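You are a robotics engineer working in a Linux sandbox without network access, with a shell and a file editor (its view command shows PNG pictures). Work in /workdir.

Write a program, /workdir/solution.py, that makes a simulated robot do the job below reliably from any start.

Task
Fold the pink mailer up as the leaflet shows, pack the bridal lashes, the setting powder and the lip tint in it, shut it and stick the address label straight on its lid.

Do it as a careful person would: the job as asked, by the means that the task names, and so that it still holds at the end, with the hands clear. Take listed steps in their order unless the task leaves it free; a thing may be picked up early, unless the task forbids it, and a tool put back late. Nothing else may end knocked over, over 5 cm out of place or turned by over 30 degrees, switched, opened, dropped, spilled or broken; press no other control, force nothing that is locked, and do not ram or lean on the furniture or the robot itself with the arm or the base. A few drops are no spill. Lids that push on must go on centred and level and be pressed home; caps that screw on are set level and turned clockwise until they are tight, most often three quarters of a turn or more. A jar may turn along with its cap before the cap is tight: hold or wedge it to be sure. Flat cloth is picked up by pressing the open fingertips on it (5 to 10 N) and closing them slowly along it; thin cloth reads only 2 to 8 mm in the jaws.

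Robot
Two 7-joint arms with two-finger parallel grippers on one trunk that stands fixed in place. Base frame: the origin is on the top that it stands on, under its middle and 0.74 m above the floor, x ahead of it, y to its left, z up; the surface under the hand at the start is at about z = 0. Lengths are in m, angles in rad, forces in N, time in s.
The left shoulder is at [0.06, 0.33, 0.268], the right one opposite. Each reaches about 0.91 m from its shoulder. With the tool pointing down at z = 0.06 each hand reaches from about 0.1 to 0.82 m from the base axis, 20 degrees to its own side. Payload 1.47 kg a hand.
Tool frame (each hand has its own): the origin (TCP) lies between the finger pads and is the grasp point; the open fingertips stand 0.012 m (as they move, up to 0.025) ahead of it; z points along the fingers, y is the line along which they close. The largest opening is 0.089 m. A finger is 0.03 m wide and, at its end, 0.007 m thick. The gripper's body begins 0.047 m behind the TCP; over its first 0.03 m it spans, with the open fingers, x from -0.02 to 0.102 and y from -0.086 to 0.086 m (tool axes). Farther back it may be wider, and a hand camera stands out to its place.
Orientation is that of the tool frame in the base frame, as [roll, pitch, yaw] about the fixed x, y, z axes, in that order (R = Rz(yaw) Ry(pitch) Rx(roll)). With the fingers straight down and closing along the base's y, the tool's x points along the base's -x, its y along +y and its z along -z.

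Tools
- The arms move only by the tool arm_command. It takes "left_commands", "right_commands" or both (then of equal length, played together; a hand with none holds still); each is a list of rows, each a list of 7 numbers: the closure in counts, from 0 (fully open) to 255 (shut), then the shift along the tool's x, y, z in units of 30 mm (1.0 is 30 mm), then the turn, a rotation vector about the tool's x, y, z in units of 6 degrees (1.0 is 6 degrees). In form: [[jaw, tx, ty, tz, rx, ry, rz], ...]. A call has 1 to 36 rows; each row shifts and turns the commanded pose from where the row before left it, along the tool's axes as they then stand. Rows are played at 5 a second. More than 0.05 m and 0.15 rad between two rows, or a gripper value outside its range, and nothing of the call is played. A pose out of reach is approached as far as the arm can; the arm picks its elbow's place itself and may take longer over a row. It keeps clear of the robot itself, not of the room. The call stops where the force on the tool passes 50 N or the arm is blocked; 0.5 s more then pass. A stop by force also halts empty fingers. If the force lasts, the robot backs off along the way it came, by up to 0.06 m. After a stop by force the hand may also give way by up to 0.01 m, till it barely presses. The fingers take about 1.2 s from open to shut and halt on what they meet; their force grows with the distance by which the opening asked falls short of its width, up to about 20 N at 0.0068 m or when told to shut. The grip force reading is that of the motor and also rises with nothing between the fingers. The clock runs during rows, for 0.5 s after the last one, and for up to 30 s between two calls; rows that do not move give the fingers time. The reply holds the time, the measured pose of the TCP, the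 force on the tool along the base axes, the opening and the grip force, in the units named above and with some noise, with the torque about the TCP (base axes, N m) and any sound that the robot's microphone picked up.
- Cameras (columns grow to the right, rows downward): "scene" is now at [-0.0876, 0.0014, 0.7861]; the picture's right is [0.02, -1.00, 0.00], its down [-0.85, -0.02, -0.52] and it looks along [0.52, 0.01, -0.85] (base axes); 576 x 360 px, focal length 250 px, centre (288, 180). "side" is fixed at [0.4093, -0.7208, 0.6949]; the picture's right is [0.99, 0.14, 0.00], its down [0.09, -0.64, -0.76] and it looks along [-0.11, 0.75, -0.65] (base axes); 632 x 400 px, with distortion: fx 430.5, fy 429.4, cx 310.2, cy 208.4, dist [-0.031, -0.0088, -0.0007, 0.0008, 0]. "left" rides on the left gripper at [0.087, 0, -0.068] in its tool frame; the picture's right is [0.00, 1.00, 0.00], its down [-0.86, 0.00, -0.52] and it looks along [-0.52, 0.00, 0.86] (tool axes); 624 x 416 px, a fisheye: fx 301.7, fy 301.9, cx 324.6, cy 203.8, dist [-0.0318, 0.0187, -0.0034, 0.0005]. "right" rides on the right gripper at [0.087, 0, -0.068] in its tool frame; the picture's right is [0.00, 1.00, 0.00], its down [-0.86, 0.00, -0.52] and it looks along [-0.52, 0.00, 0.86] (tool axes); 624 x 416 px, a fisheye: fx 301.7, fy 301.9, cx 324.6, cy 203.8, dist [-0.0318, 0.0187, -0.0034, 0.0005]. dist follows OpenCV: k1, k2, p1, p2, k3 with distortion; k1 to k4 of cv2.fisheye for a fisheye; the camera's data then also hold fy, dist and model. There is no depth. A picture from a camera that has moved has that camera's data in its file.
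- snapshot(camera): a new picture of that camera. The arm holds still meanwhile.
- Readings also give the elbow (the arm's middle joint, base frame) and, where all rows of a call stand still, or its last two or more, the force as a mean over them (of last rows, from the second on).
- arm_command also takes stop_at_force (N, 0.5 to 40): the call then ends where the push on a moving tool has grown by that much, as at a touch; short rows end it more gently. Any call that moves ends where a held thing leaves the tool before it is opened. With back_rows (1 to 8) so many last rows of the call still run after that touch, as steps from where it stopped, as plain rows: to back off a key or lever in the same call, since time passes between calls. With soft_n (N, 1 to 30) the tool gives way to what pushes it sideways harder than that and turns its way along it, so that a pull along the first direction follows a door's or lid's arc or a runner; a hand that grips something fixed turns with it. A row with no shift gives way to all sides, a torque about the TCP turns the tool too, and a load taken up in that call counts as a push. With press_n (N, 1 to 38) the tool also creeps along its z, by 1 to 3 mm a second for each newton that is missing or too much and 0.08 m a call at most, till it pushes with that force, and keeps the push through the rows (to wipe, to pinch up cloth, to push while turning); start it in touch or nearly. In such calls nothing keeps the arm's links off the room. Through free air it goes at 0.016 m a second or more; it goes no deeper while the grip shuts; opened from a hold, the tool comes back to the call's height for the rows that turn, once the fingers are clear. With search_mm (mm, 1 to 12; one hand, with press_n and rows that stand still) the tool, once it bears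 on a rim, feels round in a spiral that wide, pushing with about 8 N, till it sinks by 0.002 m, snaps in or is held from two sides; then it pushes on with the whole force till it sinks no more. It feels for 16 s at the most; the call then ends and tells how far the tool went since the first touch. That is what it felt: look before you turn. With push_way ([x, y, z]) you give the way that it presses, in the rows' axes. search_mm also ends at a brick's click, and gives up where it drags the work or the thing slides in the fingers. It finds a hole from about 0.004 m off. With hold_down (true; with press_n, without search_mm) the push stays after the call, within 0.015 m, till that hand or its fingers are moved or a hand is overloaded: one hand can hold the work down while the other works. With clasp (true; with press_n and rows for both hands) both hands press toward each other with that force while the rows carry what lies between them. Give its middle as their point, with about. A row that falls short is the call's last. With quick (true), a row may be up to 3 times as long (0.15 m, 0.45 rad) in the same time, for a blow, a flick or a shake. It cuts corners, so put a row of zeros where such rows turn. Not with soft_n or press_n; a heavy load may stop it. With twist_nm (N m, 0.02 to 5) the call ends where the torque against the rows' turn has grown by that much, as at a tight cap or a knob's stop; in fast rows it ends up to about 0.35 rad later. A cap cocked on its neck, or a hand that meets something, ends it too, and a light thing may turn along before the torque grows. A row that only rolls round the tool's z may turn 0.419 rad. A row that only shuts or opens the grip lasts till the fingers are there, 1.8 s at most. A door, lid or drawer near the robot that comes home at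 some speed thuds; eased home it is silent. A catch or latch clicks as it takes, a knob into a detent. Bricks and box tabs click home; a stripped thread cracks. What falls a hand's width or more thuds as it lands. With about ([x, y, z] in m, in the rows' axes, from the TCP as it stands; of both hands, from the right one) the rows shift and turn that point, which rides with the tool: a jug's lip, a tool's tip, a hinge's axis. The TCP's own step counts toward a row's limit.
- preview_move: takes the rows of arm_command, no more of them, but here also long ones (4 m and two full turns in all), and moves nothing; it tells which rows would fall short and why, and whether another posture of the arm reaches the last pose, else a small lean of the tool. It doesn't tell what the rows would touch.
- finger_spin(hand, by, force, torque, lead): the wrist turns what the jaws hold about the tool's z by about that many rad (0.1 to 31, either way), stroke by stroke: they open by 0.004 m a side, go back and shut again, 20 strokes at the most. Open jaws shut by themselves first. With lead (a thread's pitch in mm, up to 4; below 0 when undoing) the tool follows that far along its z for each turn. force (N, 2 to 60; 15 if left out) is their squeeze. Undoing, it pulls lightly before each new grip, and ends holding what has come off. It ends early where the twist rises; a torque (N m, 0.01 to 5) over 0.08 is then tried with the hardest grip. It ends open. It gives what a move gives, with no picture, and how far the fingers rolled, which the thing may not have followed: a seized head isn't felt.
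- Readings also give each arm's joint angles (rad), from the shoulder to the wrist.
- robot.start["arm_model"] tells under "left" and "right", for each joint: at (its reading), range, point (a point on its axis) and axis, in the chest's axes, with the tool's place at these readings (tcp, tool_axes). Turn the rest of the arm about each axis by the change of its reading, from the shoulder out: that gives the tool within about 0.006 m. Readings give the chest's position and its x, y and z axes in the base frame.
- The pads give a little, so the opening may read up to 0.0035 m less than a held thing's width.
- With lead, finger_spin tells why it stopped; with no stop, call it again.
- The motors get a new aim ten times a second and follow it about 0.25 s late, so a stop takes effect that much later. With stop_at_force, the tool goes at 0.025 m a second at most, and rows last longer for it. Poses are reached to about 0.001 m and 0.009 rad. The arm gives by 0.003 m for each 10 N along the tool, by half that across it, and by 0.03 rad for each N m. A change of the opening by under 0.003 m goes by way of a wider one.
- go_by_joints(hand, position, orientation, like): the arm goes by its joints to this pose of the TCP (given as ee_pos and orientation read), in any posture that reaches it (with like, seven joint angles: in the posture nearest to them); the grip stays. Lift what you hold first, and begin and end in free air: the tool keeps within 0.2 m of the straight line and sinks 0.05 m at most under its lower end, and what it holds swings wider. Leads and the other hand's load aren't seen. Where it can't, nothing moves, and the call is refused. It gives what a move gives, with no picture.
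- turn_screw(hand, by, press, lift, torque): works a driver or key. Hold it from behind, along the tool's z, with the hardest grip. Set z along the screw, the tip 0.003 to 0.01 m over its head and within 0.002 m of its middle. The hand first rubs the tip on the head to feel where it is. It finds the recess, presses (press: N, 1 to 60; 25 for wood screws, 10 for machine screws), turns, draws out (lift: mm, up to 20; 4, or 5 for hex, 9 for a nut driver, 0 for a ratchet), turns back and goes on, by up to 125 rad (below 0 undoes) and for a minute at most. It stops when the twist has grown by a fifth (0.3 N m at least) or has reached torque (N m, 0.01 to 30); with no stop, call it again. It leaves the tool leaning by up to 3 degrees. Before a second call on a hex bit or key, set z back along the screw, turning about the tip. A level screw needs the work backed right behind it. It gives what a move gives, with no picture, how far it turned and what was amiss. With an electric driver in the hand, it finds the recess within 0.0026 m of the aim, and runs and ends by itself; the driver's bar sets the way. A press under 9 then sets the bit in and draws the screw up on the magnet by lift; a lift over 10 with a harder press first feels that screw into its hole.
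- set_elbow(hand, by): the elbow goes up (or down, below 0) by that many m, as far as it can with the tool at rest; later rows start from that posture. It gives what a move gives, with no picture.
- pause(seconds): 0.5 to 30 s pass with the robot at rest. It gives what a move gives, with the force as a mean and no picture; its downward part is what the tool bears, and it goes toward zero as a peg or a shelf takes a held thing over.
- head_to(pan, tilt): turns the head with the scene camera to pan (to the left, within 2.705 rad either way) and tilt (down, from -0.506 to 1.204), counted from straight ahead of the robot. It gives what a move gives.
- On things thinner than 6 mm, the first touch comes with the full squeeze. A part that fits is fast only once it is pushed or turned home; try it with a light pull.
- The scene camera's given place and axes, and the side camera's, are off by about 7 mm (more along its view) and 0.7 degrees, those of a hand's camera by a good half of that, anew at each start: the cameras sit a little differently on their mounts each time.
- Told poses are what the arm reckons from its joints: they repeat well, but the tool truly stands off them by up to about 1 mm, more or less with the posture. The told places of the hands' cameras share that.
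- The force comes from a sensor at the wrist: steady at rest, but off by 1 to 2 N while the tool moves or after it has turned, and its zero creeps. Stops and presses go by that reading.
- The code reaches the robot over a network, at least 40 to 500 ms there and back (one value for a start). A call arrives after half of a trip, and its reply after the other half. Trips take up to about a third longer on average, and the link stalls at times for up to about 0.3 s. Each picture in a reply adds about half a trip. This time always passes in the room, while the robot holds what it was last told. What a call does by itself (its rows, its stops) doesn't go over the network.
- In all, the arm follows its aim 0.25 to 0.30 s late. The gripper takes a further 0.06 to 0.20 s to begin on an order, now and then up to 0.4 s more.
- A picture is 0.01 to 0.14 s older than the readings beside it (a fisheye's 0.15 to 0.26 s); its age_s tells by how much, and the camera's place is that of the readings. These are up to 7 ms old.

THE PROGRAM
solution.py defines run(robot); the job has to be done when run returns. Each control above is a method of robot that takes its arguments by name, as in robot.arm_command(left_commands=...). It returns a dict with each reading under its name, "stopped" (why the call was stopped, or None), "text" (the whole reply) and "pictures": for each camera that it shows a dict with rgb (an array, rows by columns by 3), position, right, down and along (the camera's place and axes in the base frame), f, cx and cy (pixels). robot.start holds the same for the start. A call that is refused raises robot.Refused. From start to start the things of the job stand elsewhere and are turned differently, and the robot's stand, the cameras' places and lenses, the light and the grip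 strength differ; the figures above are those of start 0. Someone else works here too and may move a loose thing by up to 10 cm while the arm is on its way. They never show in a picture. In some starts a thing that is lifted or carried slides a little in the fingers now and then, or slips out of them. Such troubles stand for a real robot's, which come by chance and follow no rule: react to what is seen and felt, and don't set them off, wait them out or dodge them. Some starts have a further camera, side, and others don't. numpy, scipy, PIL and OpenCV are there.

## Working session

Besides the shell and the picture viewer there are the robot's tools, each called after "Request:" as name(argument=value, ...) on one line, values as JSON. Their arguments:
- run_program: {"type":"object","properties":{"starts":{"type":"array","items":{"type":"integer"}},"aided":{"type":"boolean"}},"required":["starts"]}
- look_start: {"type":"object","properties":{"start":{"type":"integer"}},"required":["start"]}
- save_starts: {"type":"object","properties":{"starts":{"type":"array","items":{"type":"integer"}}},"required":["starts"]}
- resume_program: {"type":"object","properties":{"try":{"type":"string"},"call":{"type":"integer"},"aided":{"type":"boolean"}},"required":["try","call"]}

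Start 0 reads:
time_s: 0.0
left_ee_pos: [0.4401, 0.1429, 0.2924]
left_orientation: [-3.142, 0.0, 3.142]
left_force: [0.0, 0.0, 0.0]
left_ft_torque: [0.0, 0.0, 0.0]
left_opening: 0.0888
left_grasp_force: 0.0
left_joint angles: [0.829, -0.199, -0.339, 2.054, -0.068, 1.274, -2.625]
left_elbow: [0.0668, 0.349, 0.5649]
right_ee_pos: [0.3814, -0.2632, 0.3215]
right_orientation: [3.14, 0.004, -3.14]
right_force: [0.0, 0.0, 0.0]
right_ft_torque: [0.0, 0.0, 0.0]
right_opening: 0.0888
right_grasp_force: 0.1
right_joint angles: [1.089, -0.689, -0.63, 2.238, -0.386, 1.494, -2.538]
right_elbow: [0.0159, -0.4801, 0.5211]
chest position: [0.0001, -0.0, 0.268]
chest axes: [[1.0, -0.0002, 0.0], [0.0002, 1.0, 0.0], [0.0, 0.0, 1.0]]
head pan, tilt: [0.019, 1.025]
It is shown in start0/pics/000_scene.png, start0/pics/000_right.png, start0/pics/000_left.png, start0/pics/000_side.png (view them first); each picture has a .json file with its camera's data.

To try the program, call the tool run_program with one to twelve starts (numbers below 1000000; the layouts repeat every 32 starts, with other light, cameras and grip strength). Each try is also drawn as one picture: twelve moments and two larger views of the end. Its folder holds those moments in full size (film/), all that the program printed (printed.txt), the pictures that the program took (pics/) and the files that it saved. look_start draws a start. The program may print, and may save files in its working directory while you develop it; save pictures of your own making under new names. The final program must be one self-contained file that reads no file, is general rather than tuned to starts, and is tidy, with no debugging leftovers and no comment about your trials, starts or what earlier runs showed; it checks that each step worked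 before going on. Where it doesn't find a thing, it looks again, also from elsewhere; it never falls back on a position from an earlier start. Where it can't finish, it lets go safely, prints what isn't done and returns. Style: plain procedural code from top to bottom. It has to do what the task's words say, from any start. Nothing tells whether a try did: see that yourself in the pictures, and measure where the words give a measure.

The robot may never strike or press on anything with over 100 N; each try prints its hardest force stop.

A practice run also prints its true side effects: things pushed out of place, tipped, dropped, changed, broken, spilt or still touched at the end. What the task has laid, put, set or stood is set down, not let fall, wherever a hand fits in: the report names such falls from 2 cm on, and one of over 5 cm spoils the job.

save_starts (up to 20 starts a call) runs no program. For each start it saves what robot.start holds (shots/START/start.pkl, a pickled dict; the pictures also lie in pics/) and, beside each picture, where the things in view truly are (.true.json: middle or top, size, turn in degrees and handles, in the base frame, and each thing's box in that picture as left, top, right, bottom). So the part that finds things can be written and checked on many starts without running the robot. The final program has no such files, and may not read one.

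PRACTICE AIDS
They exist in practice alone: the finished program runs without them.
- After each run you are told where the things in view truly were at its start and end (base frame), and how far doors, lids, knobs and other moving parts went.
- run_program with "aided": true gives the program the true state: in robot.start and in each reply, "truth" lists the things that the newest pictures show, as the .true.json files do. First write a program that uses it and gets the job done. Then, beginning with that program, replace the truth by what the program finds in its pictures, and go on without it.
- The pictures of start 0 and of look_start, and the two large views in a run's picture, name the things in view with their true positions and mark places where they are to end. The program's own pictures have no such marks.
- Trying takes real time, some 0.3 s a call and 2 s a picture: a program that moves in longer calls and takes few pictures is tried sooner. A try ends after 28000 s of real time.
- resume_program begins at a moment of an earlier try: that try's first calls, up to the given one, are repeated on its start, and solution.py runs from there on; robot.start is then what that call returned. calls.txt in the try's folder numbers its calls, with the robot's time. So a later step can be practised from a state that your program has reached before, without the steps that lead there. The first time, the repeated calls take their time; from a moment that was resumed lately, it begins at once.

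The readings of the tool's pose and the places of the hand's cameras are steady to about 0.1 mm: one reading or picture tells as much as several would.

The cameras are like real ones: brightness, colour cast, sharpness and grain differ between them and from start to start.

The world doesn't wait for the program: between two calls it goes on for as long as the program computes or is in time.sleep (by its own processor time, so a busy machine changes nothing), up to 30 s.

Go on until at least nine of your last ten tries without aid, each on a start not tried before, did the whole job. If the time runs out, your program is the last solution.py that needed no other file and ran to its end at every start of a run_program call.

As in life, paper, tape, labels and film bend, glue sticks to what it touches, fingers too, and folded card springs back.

```bash
cd /workdir && ls -laR . | head -50 && cat start0/pics/*.json; nproc; free -g; python3 -V
```

```text
.:
total 16
drwxr-xr-x  4 agent agent 4096 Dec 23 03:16 .
drwxr-xr-x 22 root  root  4096 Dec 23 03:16 ..
drwxr-xr-x  2 agent agent 4096 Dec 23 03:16 pics
drwxr-xr-x  3 agent agent 4096 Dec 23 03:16 start0

./pics:
total 8
drwxr-xr-x 2 agent agent 4096 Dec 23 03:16 .
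drwxr-xr-x 4 agent agent 4096 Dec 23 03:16 ..

./start0:
total 12
drwxr-xr-x 3 agent agent 4096 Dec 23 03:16 .
drwxr-xr-x 4 agent agent 4096 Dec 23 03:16 ..
drwxr-xr-x 2 agent agent 4096 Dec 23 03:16 pics

./start0/pics:
total 1408
drwxr-xr-x 2 agent agent   4096 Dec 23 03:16 .
drwxr-xr-x 3 agent agent   4096 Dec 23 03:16 ..
-rw-r--r-- 1 agent agent    274 Jan  1  1970 000_left.json
-rw-r--r-- 1 agent agent 374061 Jan  1  1970 000_left.png
-rw-r--r-- 1 agent agent    270 Jan  1  1970 000_right.json
-rw-r--r-- 1 agent agent 344681 Jan  1  1970 000_right.png
-rw-r--r-- 1 agent agent    199 Jan  1  1970 000_scene.json
-rw-r--r-- 1 agent agent 347543 Jan  1  1970 000_scene.png
-rw-r--r-- 1 agent agent    277 Jan  1  1970 000_side.json
-rw-r--r-- 1 agent agent 341906 Jan  1  1970 000_side.png
{"position": [0.3535, 0.1436, 0.3601], "right": [-0.0002, 1.0, -0.0012], "down": [0.8553, 0.0008, 0.5181], "along": [0.5181, -0.0009, -0.8553], "f": 301.7, "cx": 324.6, "cy": 203.8, "fy": 301.9, "dist": [-0.0318, 0.0187, -0.0034, 0.0005], "model": "fisheye", "age_s": 0.175}{"position": [0.2946, -0.2639, 0.388], "right": [-0.002, 1.0, 0.0019], "down": [0.8535, 0.0008, 0.5211], "along": [0.5211, 0.0026, -0.8535], "f": 301.7, "cx": 324.6, "cy": 203.8, "fy": 301.9, "dist": [-0.0318, 0.0187, -0.0034, 0.0005], "model": "fisheye", "age_s": 0.21}{"position": [-0.0876, 0.0014, 0.7861], "right": [0.0184, -0.9998, 0.0], "down": [-0.8539, -0.0157, -0.5202], "along": [0.5201, 0.0096, -0.8541], "f": 250.4, "cx": 288.0, "cy": 180.0, "age_s": 0.047}{"position": [0.4093, -0.7208, 0.6949], "right": [0.9895, 0.1444, 0.0], "down": [0.0934, -0.6398, -0.7629], "along": [-0.1102, 0.7549, -0.6466], "f": 430.5, "cx": 310.2, "cy": 208.4, "fy": 429.4, "dist": [-0.031, -0.0088, -0.0007, 0.0008, 0], "model": "radial",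 "age_s": 0.049}2
               total        used        free      shared  buff/cache   available
Mem:               3           0           3           0           0           3
Swap:              0           0           0
Python 3.13.15
```

View /workdir/start0/pics/000_scene.png

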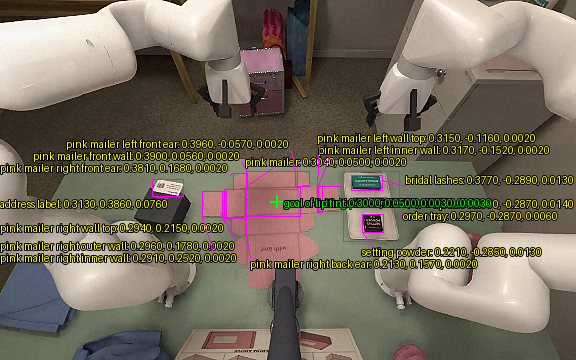

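View /workdir/start0/pics/000_right.png

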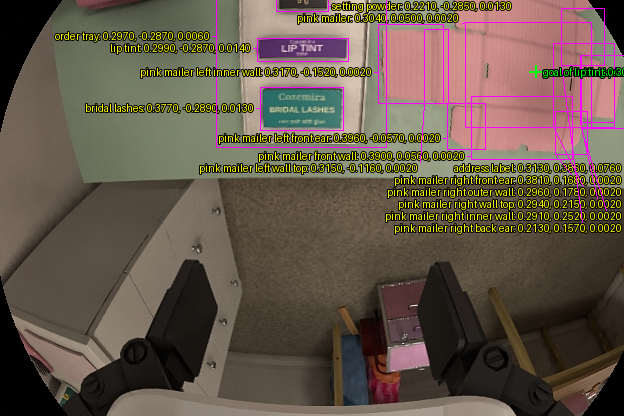

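View /workdir/start0/pics/000_left.png

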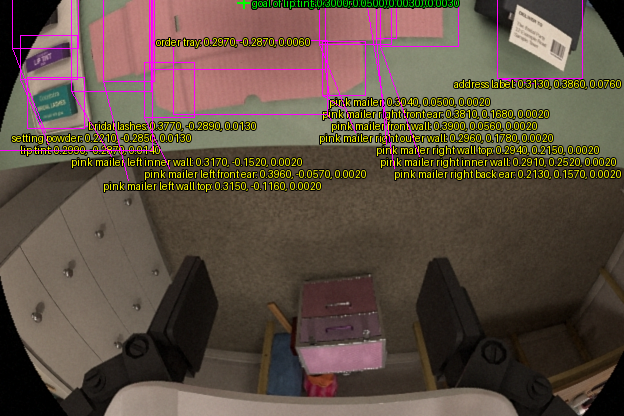

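View /workdir/start0/pics/000_side.png

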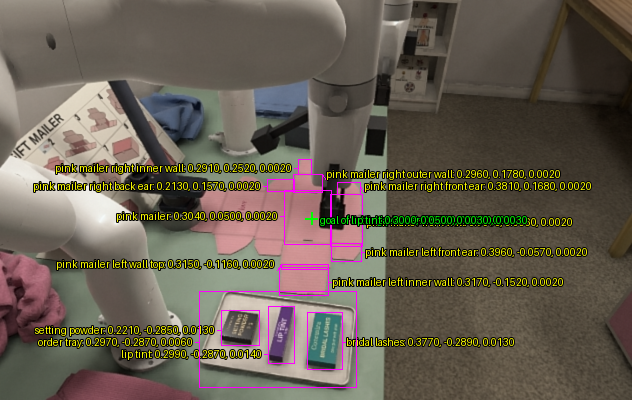

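Request:
save_starts(starts=[0,1,2,3,4,5,6,7,8,9,10,11,12,13,14,15])

```text
shots/0: start.pkl, pics/000_scene.true.json, pics/000_right.true.json, pics/000_left.true.json, pics/000_side.true.json
shots/1: start.pkl, pics/000_scene.true.json, pics/000_right.true.json, pics/000_left.true.json, pics/000_side.true.json
shots/2: start.pkl, pics/000_scene.true.json, pics/000_right.true.json, pics/000_left.true.json, pics/000_side.true.json
shots/3: start.pkl, pics/000_scene.true.json, pics/000_right.true.json, pics/000_left.true.json, pics/000_side.true.json
shots/4: start.pkl, pics/000_scene.true.json, pics/000_right.true.json, pics/000_left.true.json, pics/000_side.true.json
shots/5: start.pkl, pics/000_scene.true.json, pics/000_right.true.json, pics/000_left.true.json, pics/000_side.true.json
shots/6: start.pkl, pics/000_scene.true.json, pics/000_right.true.json, pics/000_left.true.json, pics/000_side.true.json
shots/7: start.pkl, pics/000_scene.true.json, pics/000_right.true.json, pics/000_left.true.json, pics/000_side.true.json
shots/8: start.pkl, pics/000_scene.true.json, pics/000_right.true.json, pics/000_left.true.json, pics/000_side.true.json
shots/9: start.pkl, pics/000_scene.true.json, pics/000_right.true.json, pics/000_left.true.json, pics/000_side.true.json
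shots/10: start.pkl, pics/000_scene.true.json, pics/000_right.true.json, pics/000_left.true.json, pics/000_side.true.json
shots/11: start.pkl, pics/000_scene.true.json, pics/000_right.true.json, pics/000_left.true.json, pics/000_side.true.json
shots/12: start.pkl, pics/000_scene.true.json, pics/000_right.true.json, pics/000_left.true.json, pics/000_side.true.json
shots/13: start.pkl, pics/000_scene.true.json, pics/000_right.true.json, pics/000_left.true.json, pics/000_side.true.json
shots/14: start.pkl, pics/000_scene.true.json, pics/000_right.true.json, pics/000_left.true.json, pics/000_side.true.json
shots/15: start.pkl, pics/000_scene.true.json, pics/000_right.true.json, pics/000_left.true.json, pics/000_side.true.json
```

```bash
cd /workdir && ls -R shots/0 && cat shots/0/pics/000_scene.true.json && python3 -c "
import pickle
d=pickle.load(open('shots/0/start.pkl','rb'))
for k,v in d.items():
    if k=='pictures':
        for c,p in v.items(): print(c,{a:(b if a!='rgb' else b.shape) for a,b in p.items()})
    else: print(k,repr(v))
"; pip list 2>/dev/null
```

```text
shots/0:
pics
start.pkl

shots/0/pics:
000_left.json
000_left.png
000_left.true.json
000_right.json
000_right.png
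000_right.true.json
000_scene.json
000_scene.png
000_scene.true.json
000_side.json
000_side.png
000_side.true.json
{"time_s": 0.0, "things": [{"name": "pink mailer", "centre": [0.304, 0.05, 0.002], "size": [0.186, 0.103, 0.003], "yaw": 94.0, "tilt": 0, "foot_top_z": [0.0, 0.003], "box": [245, 187, 300, 216]}, {"name": "bridal lashes", "centre": [0.377, -0.289, 0.013], "size": [0.1, 0.05, 0.017], "yaw": 89.0, "tilt": 0, "foot_top_z": [0.004, 0.021], "box": [351, 175, 382, 190]}, {"name": "pink mailer inside", "top": [0.3, 0.05, 0.003], "size": [0.142, 0.076], "yaw": 94.0}, {"name": "setting powder", "centre": [0.221, -0.285, 0.013], "size": [0.056, 0.056, 0.017], "yaw": 89.0, "tilt": 0, "foot_top_z": [0.004, 0.021], "box": [362, 214, 383, 232]}, {"name": "lip tint", "centre": [0.299, -0.287, 0.014], "size": [0.105, 0.024, 0.019], "yaw": 89.0, "tilt": 0, "foot_top_z": [0.004, 0.023], "box": [353, 197, 386, 206]}, {"name": "address label", "centre": [0.313, 0.386, 0.076], "size": [0.089, 0.044, 0.0], "yaw": 79.0, "tilt": 0, "foot_top_z": [0.075, 0.076], "box": [152, 179, 183, 196]}, {"name": "pink mailer right front ear", "centre": [0.381, 0.168, 0.002], "handles": [[0.377, 0.184, 0.002]], "moves": "turns", "axis": [1.0, 0.06, 0.0], "pivot": [0.385, 0.145, 0.002], "now": -0.0, "shut_open": [90.0, 0.0], "box": [233, 173, 247, 189]}, {"name": "pink mailer front wall", "centre": [0.39, 0.056, 0.002], "moves": "turns", "axis": [0.06, -1.0, 0.0], "pivot": [0.356, 0.053, 0.002], "now": 0.0, "shut_open": [90.0, 0.0], "box": [246, 171, 297, 189]}, {"name": "pink mailer right outer wall", "centre": [0.296, 0.178, 0.002], "moves": "turns", "axis": [1.0, 0.06, 0.0], "pivot": [0.298, 0.143, 0.002], "now": -0.0, "shut_open": [90.0, 0.0], "box": [224, 189, 246, 218]}, {"name": "order tray",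 "centre": [0.297, -0.287, 0.006], "size": [0.16, 0.26, 0.011], "yaw": 89.0, "tilt": 0, "foot_top_z": [0.0, 0.011], "box": [343, 171, 399, 241]}, {"name": "pink mailer right wall top", "centre": [0.294, 0.215, 0.002], "moves": "turns", "axis": [1.0, 0.06, 0.0], "pivot": [0.294, 0.212, 0.002], "now": -0.0, "shut_open": [90.0, 0.0], "box": [222, 191, 226, 216]}, {"name": "pink mailer left inner wall", "centre": [0.317, -0.152, 0.002], "handles": [[0.319, -0.179, 0.002]], "moves": "turns", "axis": [-1.0, -0.06, 0.0], "pivot": [0.315, -0.119, 0.002], "now": -0.0, "shut_open": [90.0, 0.0], "box": [318, 186, 341, 211]}, {"name": "pink mailer right inner wall", "centre": [0.291, 0.252, 0.002], "handles": [[0.29, 0.279, 0.002]], "moves": "turns", "axis": [1.0, 0.06, 0.0], "pivot": [0.293, 0.219, 0.002], "now": -0.0, "shut_open": [90.0, 0.0], "box": [202, 191, 224, 217]}, {"name": "pink mailer left front ear", "centre": [0.396, -0.057, 0.002], "handles": [[0.393, -0.074, 0.002]], "moves": "turns", "axis": [-1.0, -0.06, 0.0], "pivot": [0.397, -0.034, 0.002], "now": -0.0, "shut_open": [90.0, 0.0], "box": [295, 171, 309, 186]}, {"name": "pink mailer left wall top", "centre": [0.315, -0.116, 0.002], "moves": "turns", "axis": [-1.0, -0.06, 0.0], "pivot": [0.315, -0.112, 0.002], "now": -0.0, "shut_open": [90.0, 0.0], "box": [317, 186, 322, 212]}, {"name": "pink mailer right back ear", "centre": [0.213, 0.157, 0.002], "handles": [[0.215, 0.174, 0.002]], "moves": "turns", "axis": [1.0, 0.06, 0.0], "pivot": [0.212, 0.134, 0.002], "now": 0.0, "shut_open": [90.0, 0.0], "box": [231, 217, 246, 235]}]}stopped None
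text 'time_s: 0.0\nleft_ee_pos: [0.4401, 0.1429, 0.2924]\nleft_orientation: [-3.142, 0.0, 3.142]\nleft_force: [0.0, 0.0, 0.0]\nleft_ft_torque: [0.0, 0.0, 0.0]\nleft_opening: 0.0888\nleft_grasp_force: 0.0\nleft_joint angles: [0.829, -0.199, -0.339, 2.054, -0.068, 1.274, -2.625]\nleft_elbow: [0.0668, 0.349, 0.5649]\nright_ee_pos: [0.3814, -0.2632, 0.3215]\nright_orientation: [3.14, 0.004, -3.14]\nright_force: [0.0, 0.0, 0.0]\nright_ft_torque: [0.0, 0.0, 0.0]\nright_opening: 0.0888\nright_grasp_force: 0.1\nright_joint angles: [1.089, -0.689, -0.63, 2.238, -0.386, 1.494, -2.538]\nright_elbow: [0.0159, -0.4801, 0.5211]\nchest position: [0.0001, -0.0, 0.268]\nchest axes: [[1.0, -0.0002, 0.0], [0.0002, 1.0, 0.0], [0.0, 0.0, 1.0]]\nhead pan, tilt: [0.019, 1.025]'
time_s 0.0
left_ee_pos [0.4401, 0.1429, 0.2924]
left_orientation [-3.142, 0.0, 3.142]
left_force [0.0, 0.0, 0.0]
left_ft_torque [0.0, 0.0, 0.0]
left_opening 0.0888
left_grasp_force 0.0
left_joint angles [0.829, -0.199, -0.339, 2.054, -0.068, 1.274, -2.625]
left_elbow [0.0668, 0.349, 0.5649]
right_ee_pos [0.3814, -0.2632, 0.3215]
right_orientation [3.14, 0.004, -3.14]
right_force [0.0, 0.0, 0.0]
right_ft_torque [0.0, 0.0, 0.0]
right_opening 0.0888
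right_grasp_force 0.1
right_joint angles [1.089, -0.689, -0.63, 2.238, -0.386, 1.494, -2.538]
right_elbow [0.0159, -0.4801, 0.5211]
chest position [0.0001, -0.0, 0.268]
chest axes [[1.0, -0.0002, 0.0], [0.0002, 1.0, 0.0], [0.0, 0.0, 1.0]]
head pan, tilt [0.019, 1.025]
scene {'position': array([-0.0876,  0.0014,  0.7861]), 'right': array([ 0.0184, -0.9998,  0.    ]), 'down': array([-0.8539, -0.0157, -0.5202]), 'along': array([ 0.5201,  0.0096, -0.8541]), 'f': 250.4, 'cx': 288.0, 'cy': 180.0, 'age_s': 0.047, 'rgb': (360, 576, 3)}
right {'position': array([ 0.2946, -0.2639,  0.388 ]), 'right': array([-0.002 ,  1.    ,  0.0019]), 'down': array([8.535e-01, 8.000e-04, 5.211e-01]), 'along': array([ 0.5211,  0.0026, -0.8535]), 'f': 301.7, 'cx': 324.6, 'cy': 203.8, 'fy': 301.9, 'dist': array([-0.0318,  0.0187, -0.0034,  0.0005]), 'model': 'fisheye', 'age_s': 0.21, 'rgb': (416, 624, 3)}
left {'position': array([0.3535, 0.1436, 0.3601]), 'right': array([-2.0e-04,  1.0e+00, -1.2e-03]), 'down': array([8.553e-01, 8.000e-04, 5.181e-01]), 'along': array([ 0.5181, -0.0009, -0.8553]), 'f': 301.7, 'cx': 324.6, 'cy': 203.8, 'fy': 301.9, 'dist': array([-0.0318,  0.0187, -0.0034,  0.0005]), 'model': 'fisheye', 'age_s': 0.175, 'rgb': (416, 624, 3)}
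side {'position': array([ 0.4093, -0.7208,  0.6949]), 'right': array([0.9895, 0.1444, 0.    ]), 'down': array([ 0.0934, -0.6398, -0.7629]), 'along': array([-0.1102,  0.7549, -0.6466]), 'f': 430.5, 'cx': 310.2, 'cy': 208.4, 'fy': 429.4, 'dist': array([-0.031 , -0.0088, -0.0007,  0.0008,  0.    ]), 'model': 'radial', 'age_s': 0.049, 'rgb': (400, 632, 3)}
arm_model {'left': {'at': [0.82938, -0.19897, -0.33929, 2.05495, -0.06842, 1.27461, -2.6255], 'range': [[-3.05433, 3.05433], [-2.02458, 2.05949], [-3.05433, 3.05433], [-0.05236, 3.15905], [-3.05433, 3.05433], [-1.65806, 3.10669], [-3.05433, 3.05433]], 'point': [[0.06, 0.33, 0.0], [0.06, 0.33, 0.0], [0.0209, 0.3727, 0.2873], [0.0666, 0.3487, 0.297], [0.3737, 0.1805, 0.2712], [0.3737, 0.1805, 0.2712], [0.4398, 0.1429, 0.1743]], 'axis': [[0.0, 0.0, -1.0], [0.7375, 0.6753, 0.0], [0.1335, -0.1458, -0.9803], [0.4751, 0.8775, -0.0658], [-0.8319, 0.4723, 0.2913], [0.4936, 0.8697, -0.0004], [-0.0002, 0.0006, 1.0]], 'slides': [False, False, False, False, False, False, False], 'tcp': [0.4399, 0.1428, 0.0245], 'tool_axes': [[-1.0, 0.0001, -0.0002], [0.0001, 1.0, -0.0006], [0.0002, -0.0006, -1.0]]}, 'right': {'at': [1.08891, -0.68906, -0.63059, 2.23681, -0.38572, 1.49313, -2.53771], 'range': [[-3.05433, 3.05433], [-2.02458, 2.05949], [-3.05433, 3.05433], [-0.05236, 3.15905], [-3.05433, 3.05433], [-1.65806, 3.10669], [-3.05433, 3.05433]], 'point': [[0.06, -0.33, 0.0], [0.06, -0.33, 0.0], [-0.0263, -0.4951, 0.2262], [0.0163, -0.4804, 0.2531], [0.318, -0.307, 0.2998], [0.318, -0.307, 0.2998], [0.3809, -0.2635, 0.2031]], 'axis': [[0.0, 0.0, 1.0], [-0.8861, 0.4634, 0.0], [-0.2947, -0.5635, 0.7718], [-0.5048, 0.7776, 0.3749], [0.8201, 0.5676, -0.073], [-0.5691, 0.8222, -0.0003], [0.004, 0.0024, -1.0]], 'slides': [False, False, False, False,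 False, False, False], 'tcp': [0.3815, -0.2632, 0.0533], 'tool_axes': [[-1.0, -0.0016, -0.004], [-0.0016, 1.0, 0.0024], [0.004, 0.0024, -1.0]]}}
```

Request:
save_starts(starts=[16,17,18,19,20,21,22,23,24,25,26,27,28,29,30,31])

```text
shots/16: start.pkl, pics/000_scene.true.json, pics/000_right.true.json, pics/000_left.true.json, pics/000_side.true.json
shots/17: start.pkl, pics/000_scene.true.json, pics/000_right.true.json, pics/000_left.true.json, pics/000_side.true.json
shots/18: start.pkl, pics/000_scene.true.json, pics/000_right.true.json, pics/000_left.true.json, pics/000_side.true.json
shots/19: start.pkl, pics/000_scene.true.json, pics/000_right.true.json, pics/000_left.true.json, pics/000_side.true.json
shots/20: start.pkl, pics/000_scene.true.json, pics/000_right.true.json, pics/000_left.true.json, pics/000_side.true.json
shots/21: start.pkl, pics/000_scene.true.json, pics/000_right.true.json, pics/000_left.true.json, pics/000_side.true.json
shots/22: start.pkl, pics/000_scene.true.json, pics/000_right.true.json, pics/000_left.true.json, pics/000_side.true.json
shots/23: start.pkl, pics/000_scene.true.json, pics/000_right.true.json, pics/000_left.true.json, pics/000_side.true.json
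shots/24: start.pkl, pics/000_scene.true.json, pics/000_right.true.json, pics/000_left.true.json, pics/000_side.true.json
shots/25: start.pkl, pics/000_scene.true.json, pics/000_right.true.json, pics/000_left.true.json, pics/000_side.true.json
shots/26: start.pkl, pics/000_scene.true.json, pics/000_right.true.json, pics/000_left.true.json, pics/000_side.true.json
shots/27: start.pkl, pics/000_scene.true.json, pics/000_right.true.json, pics/000_left.true.json, pics/000_side.true.json
shots/28: start.pkl, pics/000_scene.true.json, pics/000_right.true.json, pics/000_left.true.json, pics/000_side.true.json
shots/29: start.pkl, pics/000_scene.true.json, pics/000_right.true.json, pics/000_left.true.json, pics/000_side.true.json
shots/30: start.pkl, pics/000_scene.true.json, pics/000_right.true.json, pics/000_left.true.json, pics/000_side.true.json
shots/31: start.pkl, pics/000_scene.true.json, pics/000_right.true.json, pics/000_left.true.json, pics/000_side.true.json
```

```bash
cd /workdir && mkdir -p tmp && cat > tmp/mont.py <<'E'
import pickle,numpy as np,cv2,json,glob
for b in range(2):
    ims=[]
    for s in range(16*b,16*b+16):
        d=pickle.load(open(f'shots/{s}/start.pkl','rb'))
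        im=d['pictures']['scene']['rgb'][120:360,60:520].copy()
        cv2.putText(im,str(s),(5,20),0,0.7,(255,255,0),2)
        ims.append(im)
    M=np.vstack([np.hstack(ims[i*4:i*4+4]) for i in range(4)])
    cv2.imwrite(f'tmp/m{b}.png',M[...,::-1])
for s in range(32):
    T={}
    for f in glob.glob(f'shots/{s}/pics/*.true.json'):
        for t in json.load(open(f))['things']: T[t['name']]=t
    d=pickle.load(open(f'shots/{s}/start.pkl','rb'))
    print(s,len(d['pictures']),' | '.join(f"{n[:8]} {T[n]['centre']} {T[n]['size']} {T[n]['yaw']}" for n in ['pink mailer','address label','order tray'] if n in T))
E
python3 tmp/mont.py
```

```text
0 4 pink mai [0.304, 0.05, 0.002] [0.186, 0.103, 0.003] 94.0 | address  [0.313, 0.386, 0.076] [0.089, 0.044, 0.0] 79.0 | order tr [0.297, -0.287, 0.006] [0.16, 0.26, 0.011] 89.0
1 4 pink mai [0.281, -0.053, 0.002] [0.186, 0.103, 0.003] 103.0 | address  [0.398, 0.292, 0.076] [0.089, 0.044, 0.0] 61.0
2 4 pink mai [0.22, -0.011, 0.002] [0.186, 0.103, 0.003] 83.0 | address  [0.285, 0.375, 0.076] [0.089, 0.044, 0.0] 126.0 | order tr [0.33, -0.397, 0.006] [0.16, 0.26, 0.011] 1.0
3 4 pink mai [0.274, 0.045, 0.002] [0.186, 0.103, 0.003] 69.0 | address  [0.303, 0.414, 0.076] [0.089, 0.044, 0.0] 90.0 | order tr [0.294, -0.288, 0.006] [0.16, 0.26, 0.011] 90.0
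4 4 pink mai [0.241, -0.079, 0.002] [0.186, 0.103, 0.003] 63.0 | address  [0.331, 0.326, 0.076] [0.089, 0.044, 0.0] 70.0
5 4 pink mai [0.275, -0.071, 0.002] [0.186, 0.103, 0.003] 62.0 | address  [0.407, 0.29, 0.076] [0.089, 0.044, 0.0] 94.0
6 4 pink mai [0.113, 0.135, 0.002] [0.186, 0.103, 0.003] -86.0 | address  [0.073, -0.189, 0.076] [0.089, 0.044, 0.0] -85.0
7 4 pink mai [0.085, 0.156, 0.002] [0.186, 0.103, 0.003] -98.0 | address  [0.095, -0.164, 0.076] [0.089, 0.044, 0.0] -63.0 | order tr [0.114, 0.538, 0.006] [0.16, 0.26, 0.011] -88.0
8 4 pink mai [0.119, 0.165, 0.002] [0.186, 0.103, 0.003] -79.0 | address  [0.013, -0.161, 0.076] [0.089, 0.044, 0.0] -91.0 | order tr [0.11, 0.491, 0.006] [0.16, 0.26, 0.011] -92.0
9 4 pink mai [0.108, -0.166, 0.002] [0.186, 0.103, 0.003] -79.0 | address  [0.022, -0.465, 0.076] [0.089, 0.044, 0.0] -110.0
10 4 pink mai [0.292, 0.07, 0.002] [0.186, 0.103, 0.003] 112.0 | address  [0.337, 0.412, 0.076] [0.089, 0.044, 0.0] 104.0 | order tr [0.371, -0.362, 0.006] [0.16, 0.26, 0.011] -178.0
11 4 pink mai [0.076, -0.174, 0.002] [0.186, 0.103, 0.003] -89.0 | address  [-0.003, -0.468, 0.076] [0.089, 0.044, 0.0] -106.0
12 4 pink mai [0.299, 0.085, 0.002] [0.186, 0.103, 0.003] 110.0 | address  [0.405, 0.376, 0.076] [0.089, 0.044, 0.0] 87.0 | order tr [0.295, -0.29, 0.006] [0.16, 0.26, 0.011] 90.0
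13 4 pink mai [0.26, 0.021, 0.002] [0.186, 0.103, 0.003] 75.0 | address  [0.276, 0.324, 0.076] [0.089, 0.044, 0.0] 107.0 | order tr [0.26, -0.341, 0.006] [0.16, 0.26, 0.011] 91.0
14 4 pink mai [0.222, -0.029, 0.002] [0.186, 0.103, 0.003] 116.0 | address  [0.288, 0.357, 0.076] [0.089, 0.044, 0.0] 108.0
15 4 pink mai [0.312, 0.064, 0.002] [0.186, 0.103, 0.003] 109.0 | address  [0.39, 0.41, 0.076] [0.089, 0.044, 0.0] 114.0 | order tr [0.295, -0.29, 0.006] [0.16, 0.26, 0.011] 90.0
16 4 pink mai [0.13, 0.165, 0.002] [0.186, 0.103, 0.003] -60.0 | address  [0.091, -0.215, 0.076] [0.089, 0.044, 0.0] -69.0 | order tr [0.105, 0.49, 0.006] [0.16, 0.26, 0.011] -90.0
17 4 pink mai [0.313, 0.013, 0.002] [0.186, 0.103, 0.003] 119.0 | address  [0.305, 0.325, 0.076] [0.089, 0.044, 0.0] 54.0 | order tr [0.372, -0.359, 0.006] [0.16, 0.26, 0.011] -176.0
18 4 pink mai [0.069, 0.164, 0.002] [0.186, 0.103, 0.003] -88.0 | address  [0.101, -0.183, 0.076] [0.089, 0.044, 0.0] -67.0
19 4 pink mai [0.111, 0.164, 0.002] [0.186, 0.103, 0.003] -65.0 | address  [0.039, -0.121, 0.076] [0.089, 0.044, 0.0] -87.0 | order tr [0.093, 0.541, 0.006] [0.16, 0.26, 0.011] -88.0
20 4 pink mai [0.208, 0.062, 0.002] [0.186, 0.103, 0.003] 97.0 | address  [0.288, 0.421, 0.076] [0.089, 0.044, 0.0] 93.0 | order tr [0.266, -0.347, 0.006] [0.16, 0.26, 0.011] -172.0
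21 4 pink mai [0.295, -0.008, 0.002] [0.186, 0.103, 0.003] 117.0 | address  [0.398, 0.32, 0.076] [0.089, 0.044, 0.0] 116.0
22 4 pink mai [0.315, -0.002, 0.002] [0.186, 0.103, 0.003] 60.0 | address  [0.382, 0.285, 0.076] [0.089, 0.044, 0.0] 94.0 | order tr [0.295, -0.39, 0.006] [0.16, 0.26, 0.011] 90.0
23 4 pink mai [0.122, -0.159, 0.002] [0.186, 0.103, 0.003] -108.0 | address  [0.057, -0.494, 0.076] [0.089, 0.044, 0.0] -82.0
24 4 pink mai [0.185, 0.027, 0.002] [0.186, 0.103, 0.003] 93.0 | address  [0.288, 0.402, 0.076] [0.089, 0.044, 0.0] 83.0 | order tr [0.272, -0.364, 0.006] [0.16, 0.26, 0.011] -178.0
25 4 pink mai [0.261, -0.016, 0.002] [0.186, 0.103, 0.003] 96.0 | address  [0.305, 0.328, 0.076] [0.089, 0.044, 0.0] 83.0
26 4 pink mai [0.313, 0.026, 0.002] [0.186, 0.103, 0.003] 116.0 | address  [0.344, 0.365, 0.076] [0.089, 0.044, 0.0] 78.0 | order tr [0.308, -0.291, 0.006] [0.16, 0.26, 0.011] 90.0
27 4 pink mai [0.237, -0.061, 0.002] [0.186, 0.103, 0.003] 73.0 | address  [0.283, 0.34, 0.076] [0.089, 0.044, 0.0] 102.0
28 4 pink mai [0.28, 0.045, 0.002] [0.186, 0.103, 0.003] 84.0 | address  [0.313, 0.369, 0.076] [0.089, 0.044, 0.0] 97.0 | order tr [0.254, -0.334, 0.006] [0.16, 0.26, 0.011] 91.0
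29 4 pink mai [0.127, -0.141, 0.002] [0.186, 0.103, 0.003] -107.0 | address  [0.024, -0.496, 0.076] [0.089, 0.044, 0.0] -73.0
30 4 pink mai [0.289, -0.054, 0.002] [0.186, 0.103, 0.003] 88.0 | address  [0.342, 0.297, 0.076] [0.089, 0.044, 0.0] 117.0
31 4 pink mai [0.329, 0.065, 0.002] [0.186, 0.103, 0.003] 126.0 | address  [0.361, 0.364, 0.076] [0.089, 0.044, 0.0] 86.0 | order tr [0.318, -0.291, 0.006] [0.16, 0.26, 0.011] -91.0
```

View /workdir/tmp/m0.png

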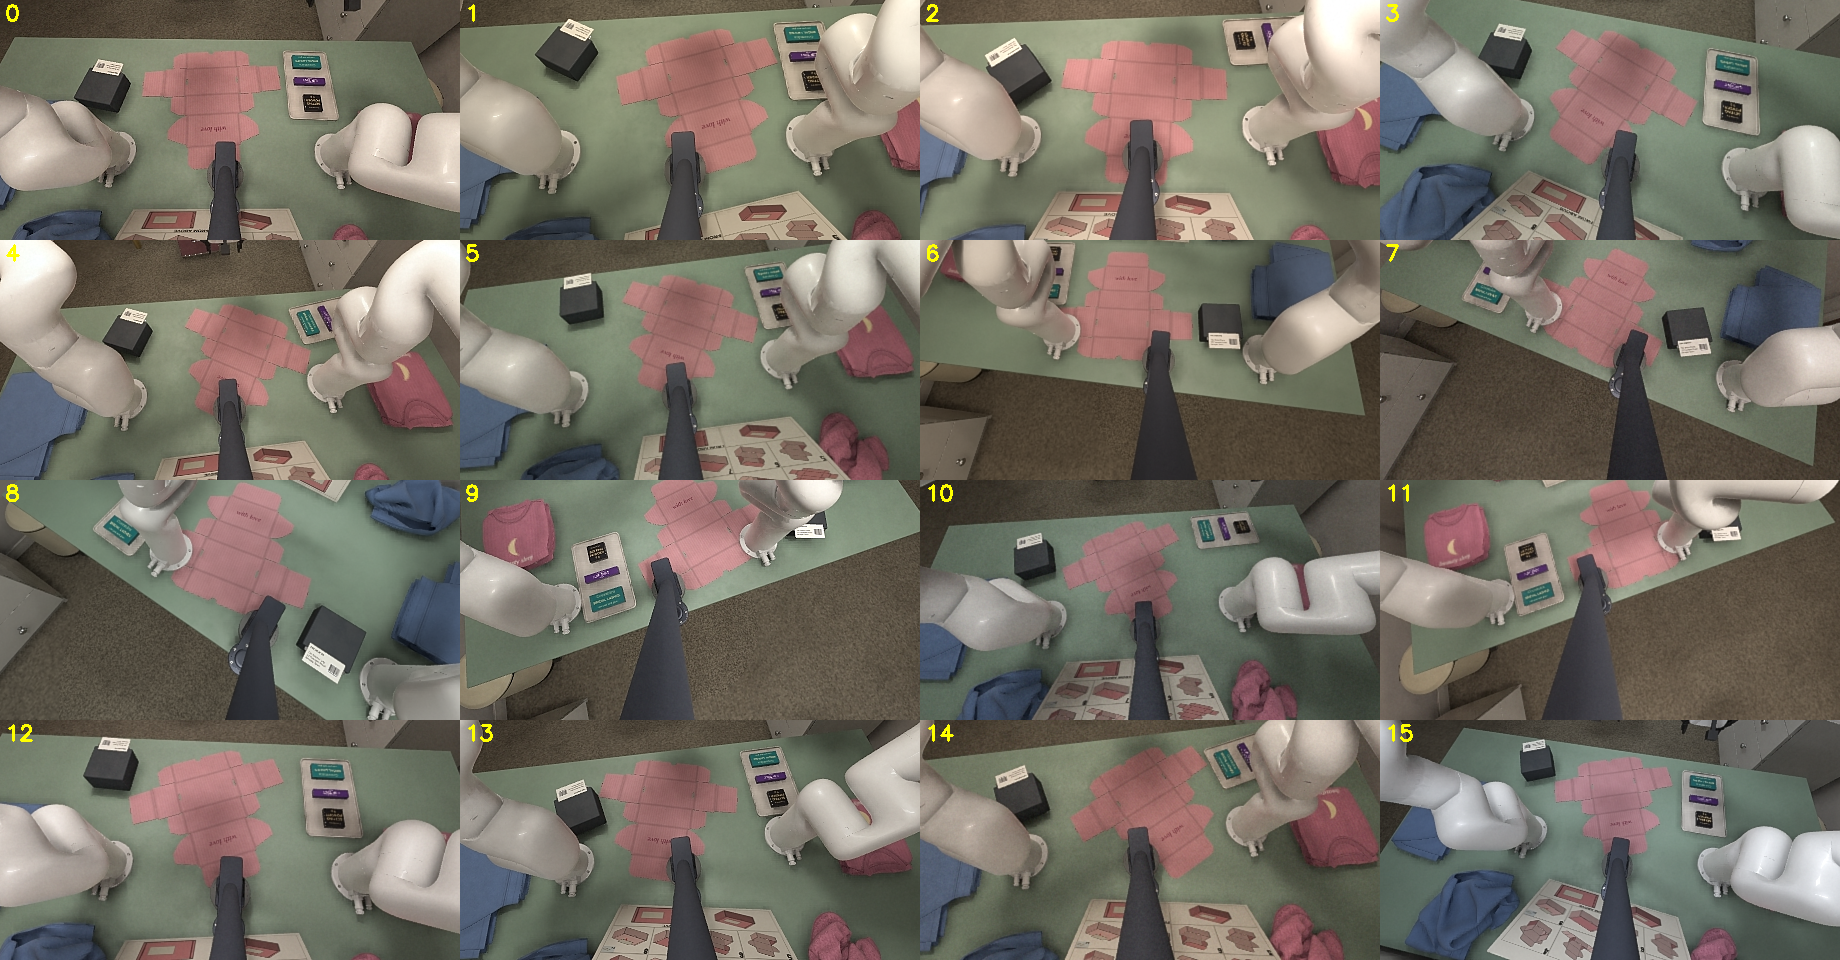

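View /workdir/tmp/m1.png

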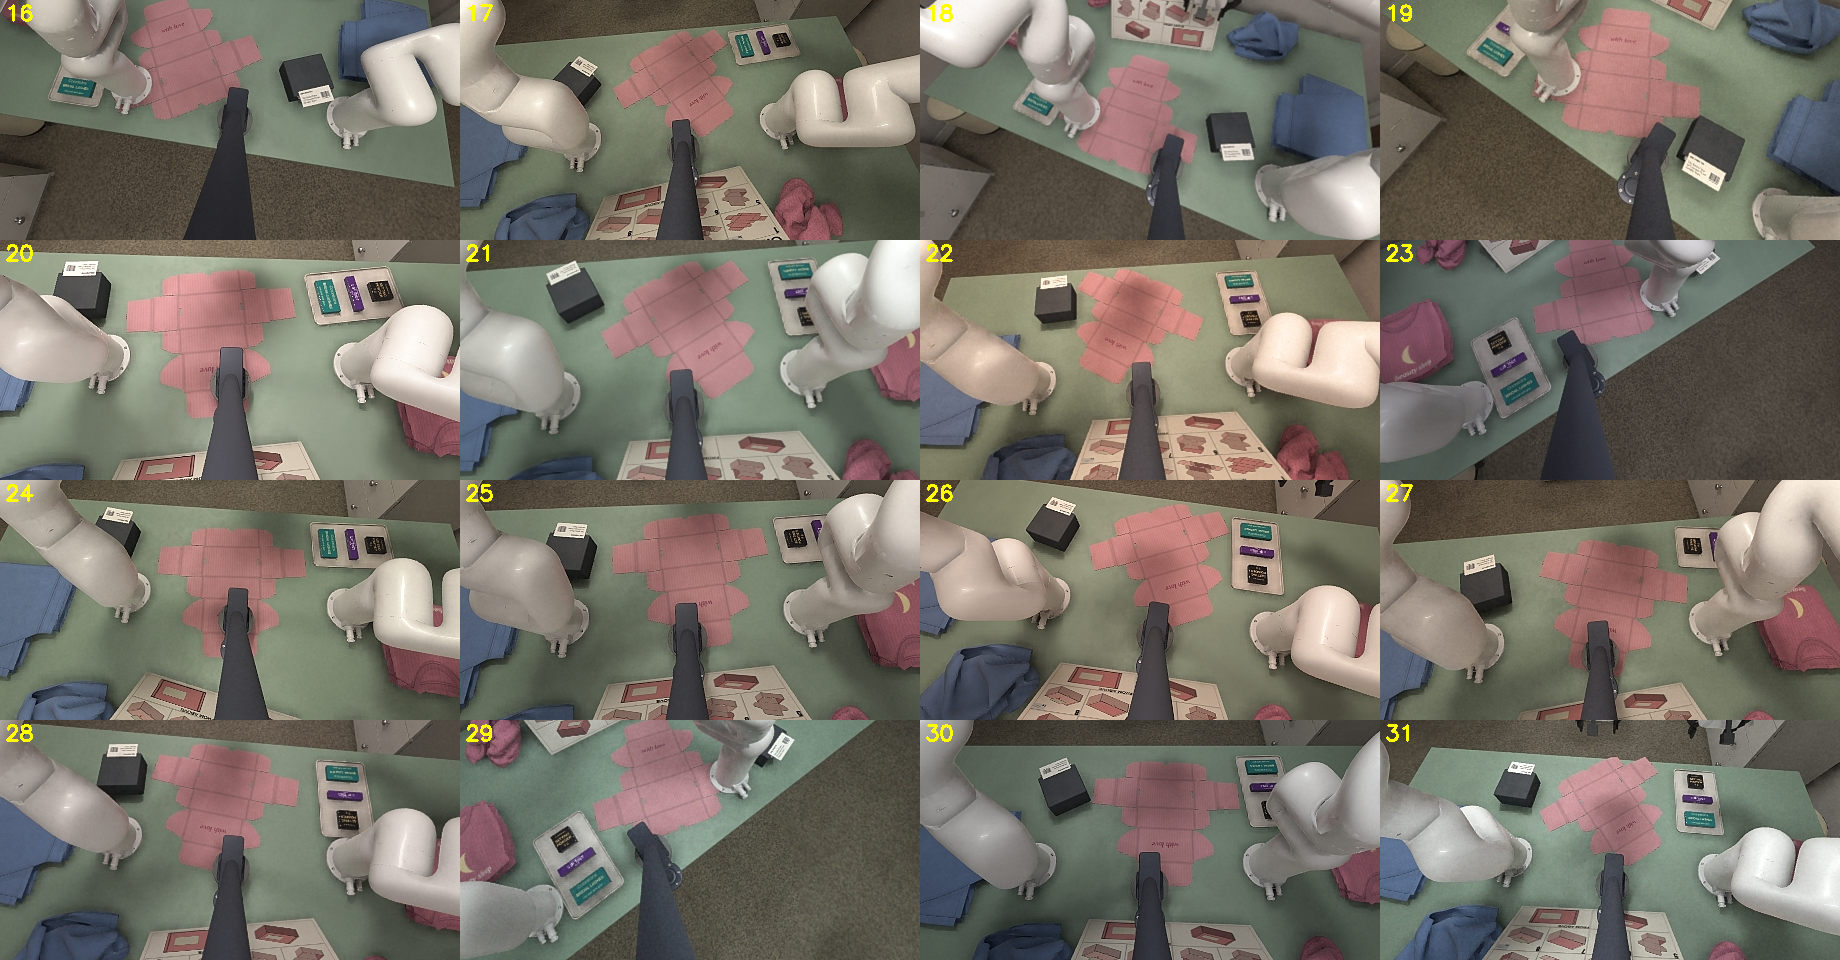

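Request:
look_start(start=6)

```text
time_s: 0.0
left_ee_pos: [0.0686, 0.7307, 0.2658]
left_orientation: [3.142, 0.0, -3.142]
left_force: [0.0, 0.0, 0.0]
left_ft_torque: [0.0, 0.0, 0.0]
left_opening: 0.0888
left_grasp_force: 0.1
left_joint angles: [-1.515, -0.253, -0.031, 2.196, -0.009, 1.199, 1.599]
left_elbow: [0.0572, 0.307, 0.5649]
right_ee_pos: [0.4624, 0.0207, 0.3097]
right_orientation: [3.139, 0.0, -3.142]
right_force: [0.0, 0.0, 0.0]
right_ft_torque: [0.0, 0.0, 0.0]
right_opening: 0.0888
right_grasp_force: 0.0
right_joint angles: [0.559, 0.192, 0.178, 1.574, -0.035, 1.377, -2.402]
right_elbow: [0.145, -0.2661, 0.546]
chest position: [-0.0, -0.0, 0.2681]
chest axes: [[1.0, 0.0, 0.0], [0.0, 1.0, 0.0], [0.0, 0.0, 1.0]]
head pan, tilt: [0.119, 1.189]
pictures: runs/003_start6/pics/000_scene.png, runs/003_start6/pics/000_right.png, runs/003_start6/pics/000_left.png, runs/003_start6/pics/000_side.png
```

```bash
cd /workdir && python3 -c "
import pickle,numpy as np,cv2
ims=[]
for s in [6,9,18,24]:
    d=pickle.load(open(f'shots/{s}/start.pkl','rb'))
    a=cv2.resize(d['pictures']['scene']['rgb'],(960,600),interpolation=cv2.INTER_CUBIC)
    b=cv2.resize(d['pictures']['side']['rgb'],(948,600),interpolation=cv2.INTER_CUBIC)
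    ims.append(np.hstack([a,b]))
cv2.imwrite('tmp/a.png',np.vstack(ims[:2])[...,::-1])
cv2.imwrite('tmp/b.png',np.vstack(ims[2:])[...,::-1])
"
```

```text
(no output)
```

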